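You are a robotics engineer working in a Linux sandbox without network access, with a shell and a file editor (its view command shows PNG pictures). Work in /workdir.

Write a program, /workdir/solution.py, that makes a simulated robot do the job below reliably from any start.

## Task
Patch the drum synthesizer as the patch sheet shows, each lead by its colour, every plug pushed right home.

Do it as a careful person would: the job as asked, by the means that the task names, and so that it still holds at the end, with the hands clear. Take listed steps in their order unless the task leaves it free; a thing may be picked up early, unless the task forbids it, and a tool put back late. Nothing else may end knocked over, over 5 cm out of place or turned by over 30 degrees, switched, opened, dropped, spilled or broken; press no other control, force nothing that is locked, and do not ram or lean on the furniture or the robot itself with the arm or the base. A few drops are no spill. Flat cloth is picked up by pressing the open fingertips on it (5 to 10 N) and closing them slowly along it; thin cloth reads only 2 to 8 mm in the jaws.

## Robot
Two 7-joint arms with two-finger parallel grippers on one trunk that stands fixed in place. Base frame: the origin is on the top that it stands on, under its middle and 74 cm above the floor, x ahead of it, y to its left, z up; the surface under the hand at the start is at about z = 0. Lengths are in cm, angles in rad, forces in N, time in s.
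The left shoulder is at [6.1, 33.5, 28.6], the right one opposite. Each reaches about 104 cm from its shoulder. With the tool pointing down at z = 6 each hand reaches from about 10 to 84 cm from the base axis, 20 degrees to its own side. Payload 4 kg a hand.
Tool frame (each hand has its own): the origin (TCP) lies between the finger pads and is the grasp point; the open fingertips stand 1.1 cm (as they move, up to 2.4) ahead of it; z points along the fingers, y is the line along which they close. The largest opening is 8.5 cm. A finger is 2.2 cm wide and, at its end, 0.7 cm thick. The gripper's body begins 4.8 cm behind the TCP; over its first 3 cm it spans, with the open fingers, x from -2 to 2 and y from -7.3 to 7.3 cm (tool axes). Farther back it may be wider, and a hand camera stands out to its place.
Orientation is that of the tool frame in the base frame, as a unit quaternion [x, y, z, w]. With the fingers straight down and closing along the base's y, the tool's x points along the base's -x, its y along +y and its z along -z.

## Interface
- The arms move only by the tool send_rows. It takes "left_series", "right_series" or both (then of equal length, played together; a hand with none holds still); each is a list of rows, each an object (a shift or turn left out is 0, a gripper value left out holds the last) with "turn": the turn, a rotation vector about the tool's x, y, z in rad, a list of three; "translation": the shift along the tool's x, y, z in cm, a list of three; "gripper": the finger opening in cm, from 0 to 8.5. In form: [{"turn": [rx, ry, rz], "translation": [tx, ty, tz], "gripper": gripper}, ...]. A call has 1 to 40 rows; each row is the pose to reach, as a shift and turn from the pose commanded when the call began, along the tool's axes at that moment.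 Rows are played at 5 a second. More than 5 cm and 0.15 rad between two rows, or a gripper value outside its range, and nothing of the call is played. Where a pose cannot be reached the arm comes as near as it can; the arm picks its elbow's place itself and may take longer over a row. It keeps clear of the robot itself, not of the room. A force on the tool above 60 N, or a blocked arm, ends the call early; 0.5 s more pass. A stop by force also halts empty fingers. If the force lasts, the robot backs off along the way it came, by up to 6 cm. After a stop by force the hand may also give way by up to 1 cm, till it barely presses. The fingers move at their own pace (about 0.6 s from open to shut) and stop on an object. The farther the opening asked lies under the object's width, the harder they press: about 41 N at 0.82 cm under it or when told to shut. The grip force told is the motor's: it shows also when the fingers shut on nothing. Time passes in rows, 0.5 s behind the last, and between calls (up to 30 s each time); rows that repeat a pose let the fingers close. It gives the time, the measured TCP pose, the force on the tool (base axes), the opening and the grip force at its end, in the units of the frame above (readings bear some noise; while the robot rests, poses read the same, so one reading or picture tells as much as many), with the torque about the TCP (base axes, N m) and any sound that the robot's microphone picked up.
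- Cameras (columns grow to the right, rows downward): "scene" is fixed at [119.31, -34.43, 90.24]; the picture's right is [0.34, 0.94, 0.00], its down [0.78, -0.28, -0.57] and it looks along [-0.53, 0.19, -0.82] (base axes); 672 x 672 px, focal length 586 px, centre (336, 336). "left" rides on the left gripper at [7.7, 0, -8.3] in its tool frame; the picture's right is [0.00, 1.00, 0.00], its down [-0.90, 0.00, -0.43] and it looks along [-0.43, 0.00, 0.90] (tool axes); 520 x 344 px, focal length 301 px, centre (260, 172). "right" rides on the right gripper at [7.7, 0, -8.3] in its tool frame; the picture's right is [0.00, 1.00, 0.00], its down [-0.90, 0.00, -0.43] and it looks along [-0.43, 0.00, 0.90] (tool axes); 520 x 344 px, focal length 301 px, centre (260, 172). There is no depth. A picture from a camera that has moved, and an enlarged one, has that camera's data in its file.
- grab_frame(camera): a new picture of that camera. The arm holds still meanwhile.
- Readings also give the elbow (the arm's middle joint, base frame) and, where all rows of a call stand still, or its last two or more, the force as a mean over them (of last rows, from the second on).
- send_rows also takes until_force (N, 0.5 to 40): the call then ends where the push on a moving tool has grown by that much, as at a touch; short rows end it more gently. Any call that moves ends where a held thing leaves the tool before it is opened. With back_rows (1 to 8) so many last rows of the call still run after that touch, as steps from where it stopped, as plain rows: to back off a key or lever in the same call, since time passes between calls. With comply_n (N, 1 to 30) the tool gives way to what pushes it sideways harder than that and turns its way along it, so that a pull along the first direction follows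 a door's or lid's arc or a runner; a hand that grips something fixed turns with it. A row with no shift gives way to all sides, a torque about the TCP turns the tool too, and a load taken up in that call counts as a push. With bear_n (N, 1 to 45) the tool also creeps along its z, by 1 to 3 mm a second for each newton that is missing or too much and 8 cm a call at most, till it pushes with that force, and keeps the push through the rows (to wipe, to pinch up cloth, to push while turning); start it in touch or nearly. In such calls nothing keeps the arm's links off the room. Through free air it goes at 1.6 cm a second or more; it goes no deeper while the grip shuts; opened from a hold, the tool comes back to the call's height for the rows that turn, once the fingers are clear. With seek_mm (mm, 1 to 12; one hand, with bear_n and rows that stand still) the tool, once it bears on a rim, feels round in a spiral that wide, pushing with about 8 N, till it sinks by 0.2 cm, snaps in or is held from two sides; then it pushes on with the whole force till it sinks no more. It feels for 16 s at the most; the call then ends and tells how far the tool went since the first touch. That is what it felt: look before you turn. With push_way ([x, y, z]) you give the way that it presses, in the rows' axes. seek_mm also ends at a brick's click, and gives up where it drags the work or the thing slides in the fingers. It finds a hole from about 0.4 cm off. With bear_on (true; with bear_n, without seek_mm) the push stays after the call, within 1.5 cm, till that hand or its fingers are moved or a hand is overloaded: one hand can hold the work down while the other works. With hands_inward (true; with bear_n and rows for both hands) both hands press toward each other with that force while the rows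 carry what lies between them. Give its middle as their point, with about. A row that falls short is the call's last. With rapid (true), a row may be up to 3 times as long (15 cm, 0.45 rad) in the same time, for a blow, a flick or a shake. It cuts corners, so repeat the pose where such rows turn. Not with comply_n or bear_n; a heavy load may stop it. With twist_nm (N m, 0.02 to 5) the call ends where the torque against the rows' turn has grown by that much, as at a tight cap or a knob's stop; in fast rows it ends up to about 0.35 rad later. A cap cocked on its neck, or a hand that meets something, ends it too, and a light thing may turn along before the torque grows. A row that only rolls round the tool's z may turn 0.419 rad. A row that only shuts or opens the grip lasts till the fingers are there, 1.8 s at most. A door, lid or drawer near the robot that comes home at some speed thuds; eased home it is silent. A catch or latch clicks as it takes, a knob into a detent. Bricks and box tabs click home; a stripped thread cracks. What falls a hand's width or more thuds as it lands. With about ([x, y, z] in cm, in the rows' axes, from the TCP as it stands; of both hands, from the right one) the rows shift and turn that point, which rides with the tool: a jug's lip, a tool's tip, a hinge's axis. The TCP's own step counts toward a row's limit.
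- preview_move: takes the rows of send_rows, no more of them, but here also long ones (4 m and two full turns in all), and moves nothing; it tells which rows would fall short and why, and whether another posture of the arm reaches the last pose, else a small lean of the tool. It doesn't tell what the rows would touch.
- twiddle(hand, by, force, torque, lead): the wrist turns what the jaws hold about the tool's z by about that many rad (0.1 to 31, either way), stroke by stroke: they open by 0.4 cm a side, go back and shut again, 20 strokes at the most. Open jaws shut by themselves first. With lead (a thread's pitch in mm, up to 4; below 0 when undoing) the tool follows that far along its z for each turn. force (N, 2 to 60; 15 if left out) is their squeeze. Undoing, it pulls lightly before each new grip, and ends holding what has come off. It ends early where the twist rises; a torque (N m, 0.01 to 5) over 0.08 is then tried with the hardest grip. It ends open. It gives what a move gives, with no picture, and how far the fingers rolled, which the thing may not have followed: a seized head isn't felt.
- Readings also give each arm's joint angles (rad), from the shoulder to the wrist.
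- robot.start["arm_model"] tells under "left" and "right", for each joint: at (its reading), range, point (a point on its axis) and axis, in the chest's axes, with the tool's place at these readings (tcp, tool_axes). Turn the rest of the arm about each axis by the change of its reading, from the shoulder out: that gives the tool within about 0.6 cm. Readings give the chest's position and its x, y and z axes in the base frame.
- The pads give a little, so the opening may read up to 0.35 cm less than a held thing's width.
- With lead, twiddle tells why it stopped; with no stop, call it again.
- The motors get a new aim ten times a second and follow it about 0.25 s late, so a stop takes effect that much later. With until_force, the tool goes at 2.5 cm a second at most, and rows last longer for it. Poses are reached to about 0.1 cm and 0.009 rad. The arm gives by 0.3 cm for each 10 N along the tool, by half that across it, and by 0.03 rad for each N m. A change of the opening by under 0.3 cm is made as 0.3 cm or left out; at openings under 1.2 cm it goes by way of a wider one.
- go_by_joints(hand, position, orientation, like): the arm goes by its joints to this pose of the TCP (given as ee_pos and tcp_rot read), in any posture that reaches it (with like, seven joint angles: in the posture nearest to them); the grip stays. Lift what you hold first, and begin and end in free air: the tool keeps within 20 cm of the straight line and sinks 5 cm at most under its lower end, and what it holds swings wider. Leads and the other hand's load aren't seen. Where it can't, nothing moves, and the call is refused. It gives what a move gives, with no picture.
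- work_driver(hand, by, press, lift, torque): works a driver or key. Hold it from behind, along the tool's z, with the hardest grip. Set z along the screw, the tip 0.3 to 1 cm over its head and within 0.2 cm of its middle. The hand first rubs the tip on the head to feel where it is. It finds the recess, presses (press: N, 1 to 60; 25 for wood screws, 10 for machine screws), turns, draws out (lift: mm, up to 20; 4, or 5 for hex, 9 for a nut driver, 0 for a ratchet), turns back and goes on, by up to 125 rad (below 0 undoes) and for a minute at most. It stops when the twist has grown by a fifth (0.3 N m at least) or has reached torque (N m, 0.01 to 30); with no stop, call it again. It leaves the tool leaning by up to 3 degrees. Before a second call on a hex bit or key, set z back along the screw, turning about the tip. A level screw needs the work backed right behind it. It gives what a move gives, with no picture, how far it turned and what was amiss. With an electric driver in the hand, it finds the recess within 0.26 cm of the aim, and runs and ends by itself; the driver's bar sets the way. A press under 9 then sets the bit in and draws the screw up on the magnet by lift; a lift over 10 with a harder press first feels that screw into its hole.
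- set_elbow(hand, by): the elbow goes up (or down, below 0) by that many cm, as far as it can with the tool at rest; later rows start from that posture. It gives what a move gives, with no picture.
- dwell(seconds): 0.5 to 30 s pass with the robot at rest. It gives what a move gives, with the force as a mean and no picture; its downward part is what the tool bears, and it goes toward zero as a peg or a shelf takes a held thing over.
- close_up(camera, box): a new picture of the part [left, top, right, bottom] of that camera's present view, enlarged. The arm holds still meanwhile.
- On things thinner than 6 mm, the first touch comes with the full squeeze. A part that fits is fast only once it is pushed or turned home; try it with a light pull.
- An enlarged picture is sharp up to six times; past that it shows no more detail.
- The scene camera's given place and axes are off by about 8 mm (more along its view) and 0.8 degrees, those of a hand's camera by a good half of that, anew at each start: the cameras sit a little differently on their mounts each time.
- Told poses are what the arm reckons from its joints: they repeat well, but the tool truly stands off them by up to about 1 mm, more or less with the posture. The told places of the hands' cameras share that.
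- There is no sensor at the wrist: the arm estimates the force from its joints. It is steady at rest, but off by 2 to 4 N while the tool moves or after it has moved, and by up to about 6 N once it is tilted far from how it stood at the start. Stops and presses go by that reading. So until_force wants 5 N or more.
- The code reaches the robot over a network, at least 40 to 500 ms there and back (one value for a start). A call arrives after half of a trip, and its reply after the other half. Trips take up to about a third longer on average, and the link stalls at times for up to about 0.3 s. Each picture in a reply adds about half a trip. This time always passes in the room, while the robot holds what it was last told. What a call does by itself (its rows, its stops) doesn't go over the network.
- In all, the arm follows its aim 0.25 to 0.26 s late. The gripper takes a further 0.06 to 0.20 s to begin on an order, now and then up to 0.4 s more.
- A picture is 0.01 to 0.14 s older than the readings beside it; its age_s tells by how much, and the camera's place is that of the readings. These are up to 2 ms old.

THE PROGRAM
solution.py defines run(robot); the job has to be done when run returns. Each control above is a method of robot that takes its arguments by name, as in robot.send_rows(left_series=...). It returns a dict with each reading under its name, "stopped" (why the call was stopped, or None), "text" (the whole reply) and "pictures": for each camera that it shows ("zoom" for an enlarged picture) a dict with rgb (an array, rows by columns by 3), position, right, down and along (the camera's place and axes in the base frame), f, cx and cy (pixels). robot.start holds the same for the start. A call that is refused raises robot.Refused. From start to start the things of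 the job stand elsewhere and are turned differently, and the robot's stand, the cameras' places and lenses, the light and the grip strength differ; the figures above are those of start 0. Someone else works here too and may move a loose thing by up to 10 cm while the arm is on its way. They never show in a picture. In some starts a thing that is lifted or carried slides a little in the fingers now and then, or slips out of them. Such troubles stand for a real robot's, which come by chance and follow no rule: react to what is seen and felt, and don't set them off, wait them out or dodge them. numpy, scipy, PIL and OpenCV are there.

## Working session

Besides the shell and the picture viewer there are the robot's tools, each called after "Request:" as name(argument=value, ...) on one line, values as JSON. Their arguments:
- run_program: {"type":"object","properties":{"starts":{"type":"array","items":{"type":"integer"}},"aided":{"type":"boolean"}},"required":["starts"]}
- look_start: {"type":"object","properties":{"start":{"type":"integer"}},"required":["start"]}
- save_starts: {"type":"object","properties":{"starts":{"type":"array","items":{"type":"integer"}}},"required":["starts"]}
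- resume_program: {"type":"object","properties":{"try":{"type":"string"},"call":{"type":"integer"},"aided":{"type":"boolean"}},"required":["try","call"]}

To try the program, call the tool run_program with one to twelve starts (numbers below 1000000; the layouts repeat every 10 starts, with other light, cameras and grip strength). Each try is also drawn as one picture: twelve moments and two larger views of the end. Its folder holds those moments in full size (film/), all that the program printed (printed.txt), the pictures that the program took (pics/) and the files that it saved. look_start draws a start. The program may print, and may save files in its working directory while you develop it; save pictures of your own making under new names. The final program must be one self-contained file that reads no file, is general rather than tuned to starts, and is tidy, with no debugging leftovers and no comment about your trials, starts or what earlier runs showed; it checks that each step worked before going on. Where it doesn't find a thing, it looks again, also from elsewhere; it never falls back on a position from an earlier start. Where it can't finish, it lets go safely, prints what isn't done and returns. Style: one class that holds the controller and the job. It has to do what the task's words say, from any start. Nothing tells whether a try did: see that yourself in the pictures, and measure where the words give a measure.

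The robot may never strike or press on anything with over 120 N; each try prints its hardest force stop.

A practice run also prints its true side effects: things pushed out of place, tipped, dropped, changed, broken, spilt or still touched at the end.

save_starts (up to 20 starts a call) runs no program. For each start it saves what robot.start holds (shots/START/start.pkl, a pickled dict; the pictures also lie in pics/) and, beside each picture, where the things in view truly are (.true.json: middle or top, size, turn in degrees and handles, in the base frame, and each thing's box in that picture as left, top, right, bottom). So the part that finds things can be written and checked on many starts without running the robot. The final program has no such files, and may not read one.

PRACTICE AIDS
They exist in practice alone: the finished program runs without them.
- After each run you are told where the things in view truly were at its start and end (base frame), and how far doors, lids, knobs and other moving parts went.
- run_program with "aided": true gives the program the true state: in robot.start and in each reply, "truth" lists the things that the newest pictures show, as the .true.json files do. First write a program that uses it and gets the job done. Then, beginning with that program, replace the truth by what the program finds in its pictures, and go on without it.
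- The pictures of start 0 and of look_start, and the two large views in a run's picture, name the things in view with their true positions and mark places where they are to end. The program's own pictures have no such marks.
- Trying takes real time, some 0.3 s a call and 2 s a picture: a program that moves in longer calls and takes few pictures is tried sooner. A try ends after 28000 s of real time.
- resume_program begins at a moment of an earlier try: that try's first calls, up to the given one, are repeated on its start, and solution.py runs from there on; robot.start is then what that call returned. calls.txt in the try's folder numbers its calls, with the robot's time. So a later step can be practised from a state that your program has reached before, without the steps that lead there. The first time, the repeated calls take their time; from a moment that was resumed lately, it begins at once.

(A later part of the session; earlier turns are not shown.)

```bash
cd /workdir && cat src/3_move.py
```

```text
    # ------------------------------------------------------------------ controller

    def pose(self, hand=None):
        hand = hand or self.hand
        return (np.array(self.readings[hand + '_ee_pos'], float),
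                Rotation.from_quat(self.readings[hand + '_tcp_rot']).as_matrix())

    def angles(self, hand=None):
        return np.array(self.readings[(hand or self.hand) + '_joint angles'], float)

    def force(self):
        return np.array(self.readings[self.hand + '_wrist_force'], float)

    def opening(self):
        return self.readings[self.hand + '_gripper_width']

    def command(self, control, aim, **arguments):
        """Make a call that moves the working hand; tell whether it was stopped."""
        self.readings = control(**arguments)
        stopped = bool(self.readings['stopped'])
        self.aim[self.hand] = self.pose() if stopped or 'bear_n' in arguments else aim
        heard = str(self.readings.get('heard'))
        self.snapped |= 'snap' in heard
        self.tugged |= 'pop' in heard
        if self.held and self.opening() < 0.1 and not self.snapped:
            self.held = None
            raise Setback('the plug slipped out of the fingers')
        return stopped

    def rows(self, poses, opening=None, **options):
        p, R = self.aim[self.hand]
        grip = {} if opening is None else {'gripper': float(opening)}
        series = [{'translation': ((at - p) @ R).tolist(),
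                   'turn': Rotation.from_matrix(R.T @ turned).as_rotvec().tolist(), **grip} for at, turned in poses]
        return self.command(self.robot.send_rows, poses[-1], **{self.hand + '_series': series}, **options)

    def grip(self, opening):
        self.rows([self.aim[self.hand]], opening)

    def slide(self, p, R=None, step=2.5, **options):
        """Go straight to a pose; tell whether something stopped the hand."""
        start, turned = self.aim[self.hand]
        spin = np.zeros(3) if R is None else Rotation.from_matrix(turned.T @ R).as_rotvec()
        count = int(max(length(p - start) / step, length(spin) / 0.1)) + 1
        poses = [(start + t * (p - start), turned @ turn(unit(spin), t * length(spin)))
                 for t in np.arange(1, count + 1) / count]
        return any(self.rows(poses[k:k + 40], **options) for k in range(0, count, 40))

    def move(self, p, R=None, **options):
        """Go straight to a pose through free air."""
        if self.slide(p, R, **options):
            raise Setback('the hand met something')
        if length(self.pose()[0] - p) > 1:
            self.leap(self.angles(), self.pose())
            raise Setback('the arm fell short')

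    def rise(self, by, **options):
        self.move(self.aim[self.hand][0] + by * UP, **options)

    def leap(self, q, pose=None, halvings=2):
        """Go by the joints; tell whether something stopped the arm."""
        p, R = pose or self.forward(q)[:2]
        try:
            return self.command(self.robot.go_by_joints, (p, R), hand=self.hand, position=p.tolist(),
                                orientation=Rotation.from_matrix(R).as_quat().tolist(), like=q.tolist())
        except self.robot.Refused:
            if not halvings:
                raise Setback('the arm has no way there') from None
            return self.leap((self.angles() + q) / 2, None, halvings - 1) or self.leap(q, pose, halvings - 1)

    def jump(self, q, pose=None):
        """Go by the joints in pieces: short ones among the cables, turning back if one of them pulls."""
        p, R, _ = self.forward(np.linspace(self.angles(), q, 12))
        among = bool(self.seated) and self.headroom(p, R).min() < -4
        sweep = length(np.diff(p[:, None] + HOOKS @ R.swapaxes(1, 2), axis=0)).sum(0).max()
        count = int(max(abs(q - self.angles())[:6].max() / 1.1, among * sweep / 14)) + 1
        nodes = np.linspace(self.angles(), q, count + 1)
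        for k in range(1, count + 1):
            stopped = self.leap(nodes[k], pose if k == count else None)
            if stopped or ((among or self.held) and length(self.force()) > 12):
                self.leap(nodes[k - 1])
                raise Setback('the arm met something')

    def climb(self, least=0.):
        """Rise out of the cables; if one hangs on the hand, tip the hand till it slides off."""
        start, turned = self.aim[self.hand]
        for spin in DODGES:
            by = max(-self.headroom(*self.aim[self.hand]) if self.seated else 0, least)
            if by < 1.5 or not self.slide(self.aim[self.hand][0] + by * UP, until_force=8):
                return
            R = turned @ turn(unit(spin), length(spin))
            low = np.array([*start[:2], max(self.pose()[0][2] - 5, start[2])])
            self.slide(low, turned, until_force=12)
            self.slide(low + 14 * (R - turned)[:, 2] * [1, 1, 0], R, until_force=12)
        raise Setback('a cable holds the hand')

    # ------------------------------------------------------------------ kinematics

    def read_arm(self, hand):
        """The joints and the tool of an arm with all its angles at zero."""
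        model, chest = self.robot.start['arm_model'][hand], np.array(self.robot.start['chest position'])
        R, t, points, ways = np.eye(3), np.zeros(3), [], []
        for axis, point, angle in zip(unit(model['axis']), np.array(model['point']), model['at']):
            points.append(R @ point + t + chest)
            ways.append(R @ axis)
            back = turn(axis, -angle)
            R, t = R @ back, t + R @ (point - back @ point)
        tcp, turned = R @ model['tcp'] + t + chest, R @ np.transpose(model['tool_axes'])
        return SimpleNamespace(points=points, ways=ways, tcp=tcp, axes=axes(turned[:, 2], turned[:, 0]),
                               range=np.transpose(model['range']), shoulder=np.array([*points[0][:2], points[1][2]]),
                               links=np.diff([points[1][2], points[3][2], points[5][2], tcp[2]]))

    def forward(self, q, hand=None):
        """The tool's position and axes at these joint angles, and the places of the joints."""
        arm = self.arms[hand or self.hand]
        R, t, joints = np.eye(3), np.zeros(q.shape[:-1] + (3,)), []
        for point, way, angle in zip(arm.points, arm.ways, np.moveaxis(q, -1, 0)):
            joints.append(R @ point + t)
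            R = R @ turn(way, angle)
            t = joints[-1] - R @ point
        return R @ arm.tcp + t, R @ arm.axes, np.stack(joints, -2)

    def inverse(self, p, R, swing, flip):
        """Joint angles for a pose with the elbow swung from upright, as if the links had no offsets."""
        def euler(M, sign):
            return np.stack([np.arctan2(sign * M[..., 1, 2], sign * M[..., 0, 2]),
                             sign * np.arccos(np.clip(M[..., 2, 2], -1, 1)),
                             np.arctan2(sign * M[..., 2, 1], -sign * M[..., 2, 0])], -1)

        arm = self.arms[self.hand]
        upper, fore, hand = arm.links
        reach = p - hand * R[..., 2] - arm.shoulder
        far, way = np.clip(length(reach), upper - fore + 0.01, upper + fore - 0.01), unit(reach)
        bend = np.arccos((far ** 2 - upper ** 2 - fore ** 2) / (2 * upper * fore))
        rise = np.arccos((far ** 2 + upper ** 2 - fore ** 2) / (2 * far * upper))[..., None]
        side = unit(np.cross(UP, way))
        out = np.cos(swing)[..., None] * np.cross(way, side) + np.sin(swing)[..., None] * side
        frame = axes(np.cos(rise) * way + np.sin(rise) * out, way)
        one, other = euler(frame, 1), euler(frame, -1)
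        shoulder = np.where(abs(one).sum(-1, keepdims=True) < abs(other).sum(-1, keepdims=True), one, other)
        wrist = euler((frame @ turn([0, 1, 0], bend)).swapaxes(-1, -2) @ R @ arm.axes.T, flip)
        bend = np.broadcast_to(bend[..., None], wrist.shape)[..., :1]
        return np.concatenate([shoulder, bend, wrist], -1) * np.sign(np.sum(arm.ways, 1))

    # ------------------------------------------------------------------ room and ways

    def links(self, hand):
        """An arm as it stands now, as rods."""
        p, _, joints = self.forward(self.angles(hand), hand)
        corners = joints[1] * [1, 1, 0], joints[1], joints[3], joints[5], p
        return [(a, b, 6) for a, b in zip(corners, corners[1:])]

    def room(self, points):
        """How far points are from the synthesizer, the seated plugs, the sheet and the rest of the robot."""
        at = self.from_synth(points)
        rods = [(a, b, radius + 2) for a, b, radius in self.links(self.other_hand())[1:]]
        rods += [(0 * UP, 100 * UP, 6), *((arm.shoulder * [1, 1, 0], arm.shoulder, 6) for arm in self.arms.values())]
        gap = np.min([rod_distance(points, rods), self.sheet_distance(points), box_distance(at, *SYNTH_PARTS[0])], 0)
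        near = box_distance(at, *SYNTH_PARTS[0]) < 9
        plugs = [(JACKS[jack], JACKS[jack] + BARREL * UP, RADIUS) for jack in self.seated]
        plugs += [(JACKS[jack], JACKS[jack] + (BARREL + RELIEF) * UP, 0.35) for jack in self.seated]
        gap[near] = np.min([gap[near], rod_distance(at[near], plugs),
                            *(box_distance(at[near], *part) for part in SYNTH_PARTS[1:])], 0)
        return gap

    def headroom(self, p, R):
        """How far the gripper is over the highest that the cables of the seated plugs may stand."""
        points = self.from_synth(p[..., None, :] + HOOKS @ R.swapaxes(-1, -2))
        top = np.full(points.shape[:-1], 3.)
        for colour, jacks in self.patch.items():
            seated = list(self.seated.intersection(jacks))
            if seated and not (self.held and self.held.colour == colour):
                off = length(points[..., :2] - JACKS[seated, :2].mean(0))
                top = np.maximum(top, 11 + 7 * len(seated) - 0.04 * off ** 2)
        return (points[..., 2] - top).min(-1) - (3 if self.held else 0)

    def other_hand(self):
        return HANDS[self.hand == HANDS[0]]

    @staticmethod
    def hull(p, R, opening):
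        """Balls that outline the gripper at these poses: their middles and their radii."""
        points = np.array([(x * wide, side * thick, z) for z, wide, thick in SECTIONS
                           for side in (-1, 1) for x in (-1, 0, 1)])
        spread = np.sign(points[:, 1]) * np.interp(points[:, 2], (-8.4, -2), (0.1, 0.5))
        points = points + np.asarray(opening)[..., None, None] * spread[:, None] * [0, 1, 0]
        points = np.concatenate([points, np.broadcast_to(BALLS[:, :3], points.shape[:-2] + (len(BALLS), 3))], -2)
        return p[..., None, :] + points @ R.swapaxes(-1, -2), np.r_[np.zeros(len(spread)), BALLS[:, 3]]

    def hand_room(self, p, R, opening, skip=0):
        """The room round the gripper, but for the first points of its hull; no corner may poke in between them."""
        points, radii = self.hull(p, R, opening)
        spikes = self.on_synth(np.vstack([CORNERS, JACKS[list(self.seated)] + (BARREL + RELIEF) * UP]))
        x, y, z = np.moveaxis((spikes - p[:, None]) @ R, -1, 0)
        along, wide, thick = np.array(SECTIONS[::-1]).T
        spread = np.interp(z, (-8.4, -2), (0.1, 0.5)) * np.reshape(opening, (-1, 1))
        poke = np.max([abs(x) - np.interp(z, along, wide), abs(y) - np.interp(z, along, thick) - spread, z - TIP], 0)
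        return np.minimum((self.room(points[:, skip:]) - radii[skip:]).min(1), poke.min(1) - 0.2)

    def arm_room(self, joints):
        """The room round the links. They also stay well over the table and in front of the shoulders."""
        t = np.array([0, 0.25, 0.5, 0.75, 1])[:, None]
        elbow, wrist = joints[..., 3:4, :], joints[..., 5:6, :]
        points = np.concatenate([elbow + t * (wrist - elbow), elbow + 0.35 * (joints[..., 1:2, :] - elbow)], -2)
        back = max(self.from_synth(arm.shoulder)[1] for arm in self.arms.values()) + 15
        return np.min([self.room(points), points[..., 2] - 5, back - self.from_synth(points)[..., 1],
                       points[..., 0] + 18], 0).min(-1) - 5

    def postures(self, p, R):
        """For each chain of poses, the cost of the best posture to follow it in, and its first joint angles."""
        swing, flip = grid(np.arange(-90, 91, 15) * DEG, (1, -1))
        p, R, aim, (low, high) = p[:, None], R[:, None], p[:, None], self.arms[self.hand].range
        for _ in range(3):
            q = self.inverse(aim, R, swing[:, None], flip[:, None])
            reached, _, joints = self.forward(q)
            aim = aim + p - reached
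        margin, gap = np.minimum(q - low, high - q).min((2, 3)), self.arm_room(joints).min(2)
        good = (length(reached - p).max(2) < 0.4) & (margin > 0.08) & (gap > 1) & (q[..., 3].min(2) > 0.3)
        good &= abs(np.diff(q, axis=2)).max((2, 3), initial=0) < 1.3
        way = abs(q[:, :, 0] - self.angles())
        cost = (0.4 * swing ** 2 + 1.5 * ramp(margin, 0.4, 0.08) ** 2 + ramp(gap, 5, 1) + 0.3 * (flip < 0)
                + 0.15 * way.max(-1) + 0.05 * way.sum(-1))
        cost = np.where(good, cost, np.inf)
        return cost.min(1), q[np.arange(len(q)), cost.argmin(1), 0]

    def choose(self, cost, R, *places):
        """The cheapest of many ways to lead the tool, with axes R, through places; None if none can be done."""
        chains, order, best = np.stack(places, 1), np.argsort(cost), None
        order = order[np.isfinite(cost[order])]
        for k in range(0, len(order), 40):
            batch = order[k:k + 40]
            if best and best.cost < cost[batch[0]] + 0.3:
                break
            extra, q = self.postures(chains[batch], R[batch, None])
            i = (cost[batch] + extra).argmin()
            if cost[batch[i]] + extra[i] < (best.cost if best else np.inf):
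                best = SimpleNamespace(cost=cost[batch[i]] + extra[i], index=batch[i], q=q[i], R=R[batch[i]],
                                       places=chains[batch[i]])
        return best

    def route(self, goal):
        """Postures that lead to the goal clear of everything; a held lead is not strained or led off the table."""
        def margins(q):
            p, R, joints = self.forward(q)
            points, radii = self.hull(p, R, self.opening())
            if self.held:
                points[..., 1, :] = p + R @ behind(self.held, -PIN)
            points, radii = points[..., few, :], radii[few]
            hard = np.minimum(self.room(points), points[..., 2] - MAT) - radii
            slack = 65 - p[..., 2]
            if self.held:
                slack = 26 - p[..., 2] if self.anchor is None else CABLE - 10 - length(p - self.anchor)
                slack = np.minimum(slack, 2 * (self.inland(p) - 4))
            return np.stack([np.minimum(hard.min(-1), self.arm_room(joints)), self.headroom(p, R), slack], -1)

        def shortfall(vias):
            nodes = np.clip(vias.reshape(len(vias), -1, 7), low + 0.1, high - 0.1)
            nodes = np.concatenate([np.tile(start, (len(nodes), 1, 1)), nodes, np.tile(goal, (len(nodes), 1, 1))], 1)
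            legs = np.diff(nodes, axis=1)
            path = nodes[:, :-1, None] + np.linspace(0, 1, 15)[1:, None] * legs[:, :, None]
            return np.maximum(wanted - margins(path), 0).max((1, 2)), abs(legs).max(2).sum(1), nodes[0, 1:]

        def score(vias):
            short, way, _ = shortfall(vias)
            return -short @ [2, 0.3, 0.5] - way

        start, (low, high) = self.angles(), self.arms[self.hand].range
        few = np.r_[0, 1, 2, 3, 5, 30, 32, 33, 35, 48, 50, 51, 53, -len(BALLS):0]
        wanted = np.minimum([4, 0, 0], margins(np.array([start, goal])).min(0) - 0.3)
        short, _, nodes = shortfall(np.zeros((1, 0)))
        for count in (1, 2):
            if np.all(short[0] < [1, 2, 3]):
                break
            vias = np.linspace(start, goal, count + 2)[1:-1].ravel()
            spread = np.tile(0.3 + 0.2 * abs(goal - start), count)
            short, _, nodes = shortfall(maximise(score, vias, spread, self.rng, 6 * count, 100)[0][None])
        if short[0, 0] > np.clip(wanted[0], 0.3, 2.5) or short[0, 2] > 10:
            raise Setback('there is no clear way')
        return nodes

    def travel(self, plan):
        """Go to the first pose of a plan."""
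        if not plan:
            raise Setback('it is out of reach')
        if not self.held:
            self.climb()
        nodes = self.route(plan.q) if self.sheet else [plan.q]
        for node in nodes[:-1]:
            self.jump(node)
        self.jump(plan.q, (plan.places[0], plan.R))

    def rest(self, swing=0.):
        """Fold the working arm up, out of the way and out of the scene camera's view."""
        q = np.array([swing, *REST, np.copysign(np.pi / 2, self.angles()[6])])
        if abs(q - self.angles()).max() > 0.2:
            p, R, _ = self.forward(q)
            self.travel(SimpleNamespace(q=q, R=R, places=[p]))
```

```bash
cd /workdir && cat src/4_see.py
```

```text
    # ------------------------------------------------------------------ synthesizer, mat and sheet

    def picture(self, camera, around=None, span=None):
        """A new picture; enlarged to show span cm about a point if these are given."""
        if span is None:
            raw = self.robot.grab_frame(camera=camera)['pictures'][camera]
        else:
            whole = self.lens(camera)
            size = np.array(whole.rgb.shape[1::-1], float)
            half = size / 2 * np.clip(span * whole.f / length(around - whole.at) / size.min(), 1 / 6, 1)
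            middle = np.clip(project(whole, around), half, size - half)
            box = np.concatenate([middle - half, middle + half])
            raw = self.robot.close_up(camera=camera, box=box.tolist())['pictures']['zoom']
        return self.make_view(camera, raw)

    def make_view(self, camera, raw):
        told = np.array(raw['position'], float), axes(raw['along'], np.array(raw['right'], float))
        view = SimpleNamespace(camera=camera, rgb=np.asarray(raw['rgb'], np.float32) / 255, told=told,
                               f=raw['f'], centre=np.array([raw['cx'], raw['cy']], float), tints={}, inks={})
        view.grey = np.log(view.rgb.mean(-1) + 0.04)
        return self.mounted(view, self.mount_error[camera])

    @staticmethod
    def mounted(view, error):
        """The view, moved by how its camera truly sits on its mount."""
        view.at = view.told[0] + view.told[1] @ error[:3]
        view.axes = view.told[1] @ Rotation.from_rotvec(error[3:]).as_matrix()
        return view

    def lens(self, camera):
        """The geometry of a camera's whole view as it stands now."""
        view = SimpleNamespace(**vars(self.first_view[camera]))
        if camera in HANDS:
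            (p, R), (offset, turned) = self.pose(camera), self.mount[camera]
            view.told = p + R @ offset, R @ turned
        return self.mounted(view, self.mount_error[camera])

    def on_synth(self, points):
        return self.synth[0] + np.asarray(points, float) @ self.synth[1].T

    def from_synth(self, points):
        return (points - self.synth[0]) @ self.synth[1]

    @staticmethod
    def match(view, template, scale, planes, size, method=cv2.TM_CCOEFF_NORMED):
        """Where a template fits best on the given planes: likeness, middle, right and down."""
        best = (-1., None, None, None)
        grey = blur(view.grey, 0.4 * view.f / length(planes[0][0] - view.at) / scale)
        for middle, right, down in planes:
            flat = flatten(view, grey, middle, right, down, size, scale)
            likeness = np.nan_to_num(cv2.matchTemplate(flat, template, method))
            value, place = peak(np.where(abs(likeness - 1) > 1e-3, likeness, 0))
            shift = (place - (np.array(likeness.shape[::-1]) - 1) / 2) / scale
            if value > best[0]:
                best = value, middle + shift[0] * right + shift[1] * down, right, down
        return best

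    def find_synth(self, view, middle, yaws, size, scale):
        """Look for the panel, with its dark band, rings and labels."""
        x, y = np.meshgrid(np.arange(-15.95, 16, 0.1), np.arange(7.75, -7.8, -0.1))
        panel = np.where((abs(x) < 15.7) & (abs(y - 2.6) < 2.3), 0.14, 0.27)
        for jack in JACKS:
            r = np.hypot(x - jack[0], y - jack[1])
            panel = np.where(r < 0.4, 0.08, np.where(r < 0.92, 0.48, panel))
            panel += 0.28 * ((abs(x - jack[0]) < 1.3) & (abs(y - jack[1] + 1.9) < 0.35))
        panel = cv2.resize(panel.astype(np.float32), None, fx=scale / 10, fy=scale / 10, interpolation=cv2.INTER_AREA)
        planes = [(middle, heading(yaw), heading(yaw - np.pi / 2)) for yaw in yaws]
        likeness, middle, right, _ = self.match(view, blur(np.log(panel + 0.04), 0.5), scale, planes, size)
        return likeness, (middle, axes(UP, right))

    def in_relief(self, view):
        """The view with only its fine detail left, all of it equally strong."""
        scale = view.f / length(self.synth[0] - view.at)
        view.grey = np.tanh((blur(view.grey, 0.15 * scale) - blur(view.grey, scale)) / 0.15)
        return view

    def portray(self, view):
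        """Keep a picture of the synthesizer, with less weight on what repeats from jack to jack."""
        right, back, _ = self.synth[1].T
        flat, pitch = flatten(view, self.in_relief(view).grey, self.synth[0], right, -back, (36, 23), 6), 23
        flat = flat - 0.3 * (np.roll(flat, pitch, 1) + np.roll(flat, -pitch, 1))
        self.portrait = flat - flat.mean()

    def track(self, exactly=False):
        """Follow the synthesizer and its mat by the likeness to its portrait; tell whether they have been moved."""
        middle, yaw = self.synth[0], self.yaw(self.synth)
        for span, scale, size, steps in ((None, 3, (66, 53), np.arange(-30, 31, 2.5)),
                                         (45, 6, (39, 26), np.arange(-2, 2.1, 0.25))):
            view = self.in_relief(self.picture('scene', middle, span))
            template = cv2.resize(self.portrait, None, fx=scale / 6, fy=scale / 6, interpolation=cv2.INTER_AREA)
            planes = [(middle, heading(yaw + step), heading(yaw + step - np.pi / 2)) for step in steps * DEG]
            likeness, middle, right, _ = self.match(view, template / np.sum(template ** 2), scale, planes, size, cv2.TM_CCORR)
            yaw = bearing(right)
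            moved = length(middle - self.synth[0]) + 13 * length(right - self.synth[1][:, 0])
            if likeness < 0.2 or (moved < 0.25 and not exactly):
                return False
        self.synth = middle, axes(UP, right)
        if moved > 1:
            self.find_mat(self.picture('scene'))
        return moved > 0.4

    def find_rings(self, view):
        """The jacks that show clearly, each with its pixel."""
        scale, right, down = 14, self.synth[1][:, 0], -self.synth[1][:, 1]
        r = np.hypot(*np.mgrid[-17:18, -17:18]) / scale
        ring, rim = ramp(r, 0.6, 0.7) * ramp(r, 0.96, 0.86), ramp(r, 0.9, 1.0) * ramp(r, 1.22, 1.12)
        kernel = (ring / ring.sum() - rim / rim.sum()).astype(np.float32)
        found = {}
        for index, jack in enumerate(self.on_synth(JACKS)):
            if in_view(view, jack, 1.5 * view.f / length(jack - view.at)):
                flat = flatten(view, view.grey, jack, right, down, (4.5, 4.5), scale)
                answer = cv2.matchTemplate(flat, kernel, cv2.TM_CCORR)
                value, place = peak(answer)
                shift = (place - (len(answer) - 1) / 2) / scale
                if value > 0.22:
                    found[index] = project(view, jack + shift[0] * right + shift[1] * down)
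        return found

    def centre_on_rings(self, view):
        """The panel looks much the same when shifted by a column of jacks; take the shift that shows most rings."""
        def count(middle):
            self.synth = middle, self.synth[1]
            return len(self.find_rings(view))

        middle = max(self.on_synth([k * (JACKS[1] - JACKS[0]) for k in (0, -1, 1, -2, 2)]), key=count)
        self.synth = middle, self.synth[1]

    def adjust(self, sightings):
        """Fit the synthesizer's pose and the cameras' mounts to the rings seen; give the scatter in cm."""
        cameras = sorted({view.camera for view, _ in sightings})

        def misfit(x):
            self.synth = x[:3], turn(UP, x[3])
            jacks, out = self.on_synth(JACKS), [[(x[2] - MAT - HEIGHT) / 0.1]]
            for camera, error in zip(cameras, x[4:].reshape(-1, 6)):
                self.mount_error[camera] = error
                out.append(error / np.repeat([0.4, 0.5 * DEG], 3) / (2 if camera == 'scene' else 1))
            for view, rings in sightings:
                seen = jacks[list(rings)]
                off = project(self.mounted(view, self.mount_error[view.camera]), seen) - list(rings.values())
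                out.append((off * length(seen - view.at)[:, None] / view.f).ravel() / 0.08)
            return np.concatenate(out)

        start = [*self.synth[0], self.yaw(self.synth), *np.ravel([self.mount_error[c] for c in cameras])]
        best = least_squares(misfit, start, loss='soft_l1', x_scale='jac').x
        return 0.08 * np.median(abs(misfit(best)[1 + 6 * len(cameras):]))

    @staticmethod
    def yaw(pose):
        return bearing(pose[1][:, 0])

    def find_mat(self, view):
        """Fit the outline of the dark mat that the synthesizer stands on."""
        t = np.linspace(-0.47, 0.47, 16)[:, None]
        normals = np.repeat([[1., 0, 0], [-1, 0, 0], [0, 1, 0], [0, -1, 0]], len(t), 0)
        edge = (normals / 2 + np.tile(t, (4, 1)) * normals[:, [1, 0, 2]]) * [*MAT_SIZE, 0]
        grey, top = blur(view.grey, 0.7), self.synth[0][2] - HEIGHT

        def score(x):
            R, middle = turn(UP, x[:, 2]), np.column_stack([x[:, :2], np.full(len(x), top)])
            shade = lambda out: sample(grey, project(view, middle[:, None] + (edge + out * normals) @ R.mT))
            return sum(np.clip(shade(d) - shade(-d), -0.3, 0.4).mean(1) for d in (0.3, 1., 2.5))

        x, _ = maximise(score, [*self.on_synth([15, 0, 0])[:2], self.yaw(self.synth)], [5, 5, 0.06], self.rng)
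        self.mat = np.array([*x[:2], top]), turn(UP, x[2])

    def find_sheet(self, view):
        """Look for the sheet's diagram near the synthesizer; give the colour of each of its marks."""
        x, y = np.meshgrid(np.arange(-20.75, 20.8, 0.1), np.arange(27.15, 9.2, -0.1))
        paper = np.where((abs(x) < 19.75) & (abs(y - 18.2) < 8.05), 0.33, 0.8)
        for mark in MARKS:
            r = np.hypot(x - mark[0], y - mark[1])
            paper = np.where((r > 0.8) & (r < 1.05), 0.8, paper)
            paper += 0.17 * ((abs(x - mark[0]) < 2.2) & (abs(abs(y - 18) - 6.15) < 0.45) & (abs(y - mark[1]) < 4))
        middle, yaw, lean = self.on_synth([3, 31, 9]), self.yaw(self.synth), SHEET_LEAN
        for scale, size, steps, leans in ((1.5, (90, 60), (8 * DEG, 6.), [0]), (3, (50, 26), (2 * DEG, 1.5), [-1, 0, 1])):
            template = cv2.resize(paper.astype(np.float32), None, fx=scale / 10, fy=scale / 10,
                                  interpolation=cv2.INTER_AREA)
            planes = [(middle + b * steps[1] * unit(middle - view.at), heading(yaw + a * steps[0]),
                       heading(yaw + a * steps[0] - np.pi / 2, lean + c * 3 * DEG - np.pi / 2))
                      for a, b, c in zip(*grid(range(-4, 5), range(-3, 4), leans))]
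            likeness, middle, right, down = self.match(view, blur(np.log(template + 0.04), 0.5), scale, planes, size)
            yaw = bearing(right)
        marks = middle + MARKS[:, :1] * right - (MARKS[:, 1:] - 18.2) * down
        if likeness < 0.6 or not in_view(view, marks).all():
            return None
        foot = at_height(view, project(view, middle + 18.2 * down), 0.)
        self.sheet = foot, axes(UP, right)
        spots = marks[:, None] + 0.3 * np.array([right, -right, down, -down, 0 * right])
        hsv = cv2.cvtColor(np.median(sample(view.rgb, project(view, spots)), 1)[None], cv2.COLOR_RGB2HSV)[0]
        return [None if v < 0.4 * hsv[:, 2].max() else 'white' if s < 0.35 else
                min(HUES, key=lambda colour: abs((h - HUES[colour] + 180) % 360 - 180)) for h, s, v in hsv]

    # ------------------------------------------------------------------ plugs in pictures

    @staticmethod
    def tint(view, colour):
        """How much each pixel looks like the colour; for white, only differences count."""
        if colour not in view.tints:
            rgb = blur(view.rgb, 0.7)
            hue, saturation, value = np.moveaxis(cv2.cvtColor(rgb, cv2.COLOR_RGB2HSV), -1, 0)
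            if colour == 'white':
                tint = 2 * np.log(rgb.min(-1) + 0.04) - ramp(saturation, 0.2, 0.5)
            else:
                off = abs((hue - HUES[colour] + 180) % 360 - 180)
                tint = ramp(off, 40, 22) if colour in ('green', 'blue') else ramp(off, 15, 9)
                low = {'orange': 0.6, 'yellow': 0.48, 'red': 0.45}.get(colour, 0.3)
                tint = tint * ramp(saturation, low, low + 0.18) * ramp(value, 0.08, 0.18)
            view.tints[colour] = tint.astype(np.float32)
        return view.tints[colour]

    @staticmethod
    def contrast(view, image, outline, shoulder, axis, steps):
        """Inside less outside, at each step across each point of the outlines of plugs."""
        ray = unit(shoulder - 1.6 * axis - view.at)
        side, ahead = unit(np.cross(axis, ray)), unit(axis - ray * dot(axis, ray))
        bulge = np.cross(side, axis)
        bulge *= np.sign(dot(bulge, ahead))
        s, r, b, out, on = np.vstack([outline, outline * [1, -1, 1, -1, 1]]).T[..., None]
        points = shoulder[:, None] - s * axis[:, None] + r * side[:, None] + b * bulge[:, None]
        pixels = project(view, points)
        across = 10 * (project(view, points + 0.1 * (out * side[:, None] + on * ahead[:, None])) - pixels)
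        differences = [sample(image, pixels - step * across) - sample(image, pixels + step * across) for step in steps]
        differences = np.hstack(differences)
        return (differences.T * np.tile(in_view(view, points), len(steps)).T).T

    def plug_score(self, view, colour, shoulder, axis, steps=(0.15, 0.3)):
        """How well, from 0 to 1, plugs at these shoulders and axes match a patch of the colour."""
        return np.clip(self.contrast(view, self.tint(view, colour), BODY_OUTLINE, shoulder, axis, steps), -0.3, 1).mean(1)

    def edge_score(self, view, colour, shoulder, axis, steps, outline=PLUG_OUTLINE):
        """How well their outlines lie on edges; this is exact, but only tells near the right place."""
        if colour not in view.inks:
            rgb = blur(view.rgb, 0.6)
            weights = [0, 0, 0.1] if colour == 'white' else np.cos((HUES[colour] - np.array([0, 120, 240])) * DEG)
            view.inks[colour] = np.dstack([rgb @ np.float32(weights), np.log(rgb + 0.06)])
        jumps = self.contrast(view, view.inks[colour], outline, shoulder, axis, steps)
        ink, edge = jumps[..., 0], length(jumps[..., 1:])
        on_body = np.resize(outline[:, 0] > 0, ink.shape[1])
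        return (0.65 * edge / (edge + 0.35) + 0.35 * on_body * ink / (abs(ink) + 0.1)).mean(1)

    def support(self, points):
        """The height of what lies under these points: panel, mat or table."""
        at, on_mat = self.from_synth(points), (points - self.mat[0]) @ self.mat[1]
        panel = (abs(at[..., 0]) < END) & (at[..., 1] > FRONT) & (at[..., 1] < BACK)
        return np.where(panel, self.synth[0][2], self.mat[0][2] * np.all(abs(on_mat[..., :2]) < MAT_SIZE / 2, -1))

    def inland(self, points):
        """How far points lie behind the mat's front edge; the table ends soon before it."""
        return (points - self.mat[0]) @ self.mat[1][:, 1] + MAT_SIZE[1] / 2

    def spot_plugs(self, view, colour):
        """The loose plugs of a colour that one picture shows, taken to lie level, the clearest first."""
        height, width = view.grey.shape
        scale = view.f / length(at_height(view, [width / 2, height / 2], 1.) - view.at)
        tint = self.tint(view, colour)
        core = blur(tint, 0.35 * scale)
        blob = core - blur(tint, 1.2 * scale)
        reach = 2 * int(0.6 * scale) + 1
        rows, cols = np.nonzero((blob >= cv2.dilate(blob, np.ones((reach, reach)))) & (blob > 0.2))
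        pixels = np.column_stack([cols, rows])[np.argsort(-core[rows, cols])] + 0.5
        middles = at_height(view, pixels, LYING)
        for level in (self.mat[0][2], self.synth[0][2]):
            raised = at_height(view, pixels, level + LYING)
            middles = np.where(self.support(raised)[:, None] >= level, raised, middles)
        found = []
        yaw, back, aside = grid(np.arange(0, 360, 12) * DEG, np.linspace(0.4, 2.9, 6), (-0.2, 0, 0.2))
        for middle in middles[self.may_hold_plug(view, middles, colour)][:25]:
            shoulders = middle + back[:, None] * heading(yaw) + aside[:, None] * heading(yaw + np.pi / 2)
            k = self.plug_score(view, colour, shoulders, heading(yaw), (0.3,)).argmax()
            level = lambda x: (np.column_stack([x[:, :2], np.full(len(x), middle[2])]), heading(x[:, 2]))
            x, score = maximise(lambda x: self.plug_score(view, colour, *level(x)),
                                [*shoulders[k, :2], yaw[k]], [0.2, 0.2, 0.1], self.rng, 4, 100)
            found.append(make_plug(colour, level(x[None])[0][0], heading(x[2]), score))
        cores = [sample(core, project(view, behind(plug, np.array([[[0.8], [2.6]]])))).mean() for plug in found]
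        for plug, value in zip(found, cores):
            plug.score -= 0.3 * (max(cores) - value)
        plugs = []
        for plug in sorted(found, key=lambda plug: -plug.score):
            if plug.score > 0.4 and all(length(behind(plug, 1.6) - behind(other, 1.6)) > 1.2 for other in plugs):
                plugs.append(plug)
        return plugs

    def fit_plug(self, views, plug):
        """The place and direction of a plug that fit several pictures, from its outline in the first."""
        def score(x, measure, steps):
            shoulder, axis = x[:, :3], heading(x[:, 3], x[:, 4])
            lowest = shoulder[:, 2] + np.minimum(PIN * axis[:, 2] + 0.4, np.minimum(-BARREL * axis[:, 2], 0)) - LYING
            gap = lowest - self.support(shoulder - axis)
            likeness = np.mean([measure(view, plug.colour, shoulder, axis, steps) for view in views], 0)
            return likeness - 0.1 * abs(x[:, 4]) - 0.15 * abs(np.clip(gap, -2, 0.4))

        ray = unit(plug.shoulder - views[0].at)
        depth, slant = grid(np.arange(-8, 7, 0.3), np.arange(-60, 61, 12) * DEG)
        axis = turn(unit(np.cross(ray, plug.axis)), slant) @ plug.axis
        x = np.column_stack([plug.shoulder + depth[:, None] * ray, bearing(axis), np.arcsin(axis[:, 2])])
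        x = x[score(x, self.plug_score, (0.15, 0.3)).argmax()]
        spread = np.array([0.2, 0.2, 0.3, 0.06, 0.12])
        x, value = maximise(lambda x: score(x, self.plug_score, (0.2, 0.3)), x, spread, self.rng, 5, 200)
        x, edges = maximise(lambda x: score(x, self.edge_score, (0.06, 0.12, 0.2)), x, spread * 0.7, self.rng, 9, 200)
        return make_plug(plug.colour, x[:3], heading(x[3], x[4]), value / 2 + edges)

    def ridge(self, view, colour, points):
        """How clearly, from 0 to 1, a cable of the colour shows at each of these points."""
        if (colour, 'ridge') not in view.tints:
            tint, scale = self.tint(view, colour), view.f / length(points[0] - view.at)
            view.tints[colour, 'ridge'] = np.tanh(np.maximum(blur(tint, 0.15 * scale) - blur(tint, scale), 0) / 0.4)
        return sample(view.tints[colour, 'ridge'], project(view, points[:, None]))[:, 0] * in_view(view, points)

    def follow(self, views, plug):
        """Points of a plug's cable, 1 cm apart from the plug on, as far as all the pictures show it."""
        paths, ways, scores = behind(plug, BARREL + RELIEF)[None, None], -plug.axis[None], np.zeros(1)
        best = 0., paths[0]
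        for _ in range(14):
            parent = np.arange(4000) % len(paths)
            bend = self.rng.normal(0, 0.25, (len(parent), 3))
            ways = unit(ways[parent] + bend)
            points = paths[parent, -1] + ways
            seen = np.min([self.ridge(view, plug.colour, points) for view in views], 0)
            height = points[:, 2] - self.support(points) - THIN
            scores = scores[parent] + seen - 0.25 - 0.4 * length(bend) ** 2 - np.maximum(-height, 0.02 * height)
            order = np.argsort(-scores)
            keep = order[np.sort(np.unique(np.round(points[order] / 0.15), axis=0, return_index=True)[1])[:200]]
            paths, ways, scores = np.hstack([paths[parent[keep]], points[keep, None]]), ways[keep], scores[keep]
            best = max(best, (scores[0], paths[0]), key=lambda pair: pair[0])
        return best[1]

    def stands_in(self, view, colour, jack):
        """How much it looks as if a plug of the colour stood in a jack, home or not."""
        shoulder = self.on_synth(JACKS[jack]) + np.arange(-0.2, 2.6, 0.1)[:, None] * UP
        axis = np.broadcast_to(-UP, shoulder.shape)
        return np.max(self.plug_score(view, colour, shoulder, axis) / 2
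                      + self.edge_score(view, colour, shoulder, axis, (0.06, 0.12, 0.2)))

    def gap_odds(self, views, jack):
        """How likely, as a logarithm, the plug in a jack stands at each of the heights GAPS; views are from one place."""
        middle, (gap, aside) = self.on_synth(JACKS[jack]), grid(GAPS, np.linspace(-0.12, 0.12, 5))
        shoulder = middle + gap[:, None] * UP + aside[:, None] * unit(np.cross(UP, middle - views[0].at))
        scores = [self.edge_score(view, self.colour_of(jack), shoulder, 0 * shoulder - UP, (0.03, 0.06), REAR_OUTLINE)
                  for view in views if in_view(view, np.array([middle, middle + BARREL * UP]), 5).all()]
        odds = np.exp(10 * np.mean(scores or [0 * gap], 0).reshape(len(GAPS), -1).max(1))
        return np.log(odds / odds.sum() + 0.002)

    def gaps(self, sides):
        """How much higher than most each seated plug stands, by pictures from several sides."""
        jacks, total = sorted(self.seated), 0
        for views in sides:
            odds = np.array([self.gap_odds(views, jack) for jack in jacks])
            total += np.roll(odds, abs(GAPS).argmin() - odds.sum(0)[GAPS < 0.4].argmax(), 1)
        heights = GAPS[total.argmax(1)]
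        return dict(zip(jacks, heights - np.median(heights)))

    def lies_free(self, view, plugs):
        """Whether a lead shows unbroken from one plug to the other, with no other lead across it."""
        tint, scale = self.tint(view, plugs[0].colour), view.f / length(plugs[0].shoulder - view.at)
        _, parts = cv2.connectedComponents(np.uint8(tint - blur(tint, 1.5 * scale) > 0.25))
        ends = sample(np.float32(parts), np.floor(project(view, np.array([[behind(plug, 2) for plug in plugs]]))) + 0.5)
        return ends.min() == ends.max() > 0

    def fit_held(self, expected, play):
        """The plug between the fingers, in the tool frame; play is how far it may have turned, slid and moved aside."""
        def unpack(x):
            axis = np.stack([np.sin(x[:, 0]), 0 * x[:, 0], np.cos(x[:, 0])], -1)
            return pinch + x[:, 1:2] * axis + x[:, 2:3] * np.cross([0, 1, 0], axis) + x[:, 3:] * [0, 1, 0], axis

        def score(x, steps):
            shoulder, axis = unpack(x)
            doubt = np.hypot(length((x - [slant, place, 0, 0]) / [*play, 0.3]), 1)
            return self.edge_score(view, expected.colour, p + shoulder @ R.T, axis @ R.T, steps) - 0.022 * doubt

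        (p, R), slant, place = self.pose(), self.slant(expected), self.grip_place(expected)
        pinch, view = behind(expected, place), self.picture(self.hand, p + R @ [0.5, 0, TIP], 10 + play[1])
        x = np.column_stack(grid(slant + np.arange(-36, 37, 6) * DEG, place + np.arange(-3, 3.6, 0.12), (-0.4, 0, 0.4), [0]))
        x = x[score(x, (0.08, 0.16)).argmax()]
        x, value = maximise(lambda x: score(x, (0.03, 0.06, 0.12)), x, [0.1, 0.2, play[2], 0.05], self.rng, 10, 200)
        (shoulder,), (axis,) = unpack(x[None])
        shoulder = shoulder + BLOOM * unit(shoulder - self.mount[self.hand][0])
        return make_plug(expected.colour, shoulder * [1, 0, 1], axis, value)

    @staticmethod
    def slant(held):
        """The angle from the fingers to the held plug, towards the camera's side."""
        return np.arctan2(held.axis[0], held.axis[2])

    @staticmethod
    def grip_place(held):
        """How far behind its shoulder the held plug comes out from between the pads."""
        x, _, z = held.axis
        return max((held.shoulder[2] - TIP) / max(z, 1e-3) if z > 0 else -9,
                   (np.sign(x) * held.shoulder[0] - PAD) / max(abs(x), 1e-3))

    def may_hold_plug(self, view, points, colour):
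        """False far from the work, and where the sheet, an arm or a seated plug of this colour shows."""
        at = self.from_synth(points)
        good = (abs(at[:, 0]) < 65) & (at[:, 1] > -30) & (at[:, 1] < 55)
        way = points[:, None] + np.linspace(0, 1, 150)[:, None] * (view.at - points)[:, None]
        good &= self.sheet_distance(way).min(1) > 0.3
        if view.camera == 'scene':
            good &= rod_distance(way, self.links(HANDS[0]) + self.links(HANDS[1])).min(1) > -1
        for jack in self.seated.intersection(self.patch.get(colour, ())):
            good &= length(way - self.on_synth(JACKS[jack]) - 1.8 * UP).min(1) > 1.8
        return good

    def sheet_distance(self, points):
        at = (points - self.sheet[0]) @ self.sheet[1]
        sin, cos = np.sin(SHEET_LEAN), np.cos(SHEET_LEAN)
        block = box_distance(at, [-SHEET_SIZE[0] / 2, 0, -5], [SHEET_SIZE[0] / 2, 17, SHEET_SIZE[1] * cos])
        return np.maximum(block, at[..., 2] * sin - at[..., 1] * cos)
```

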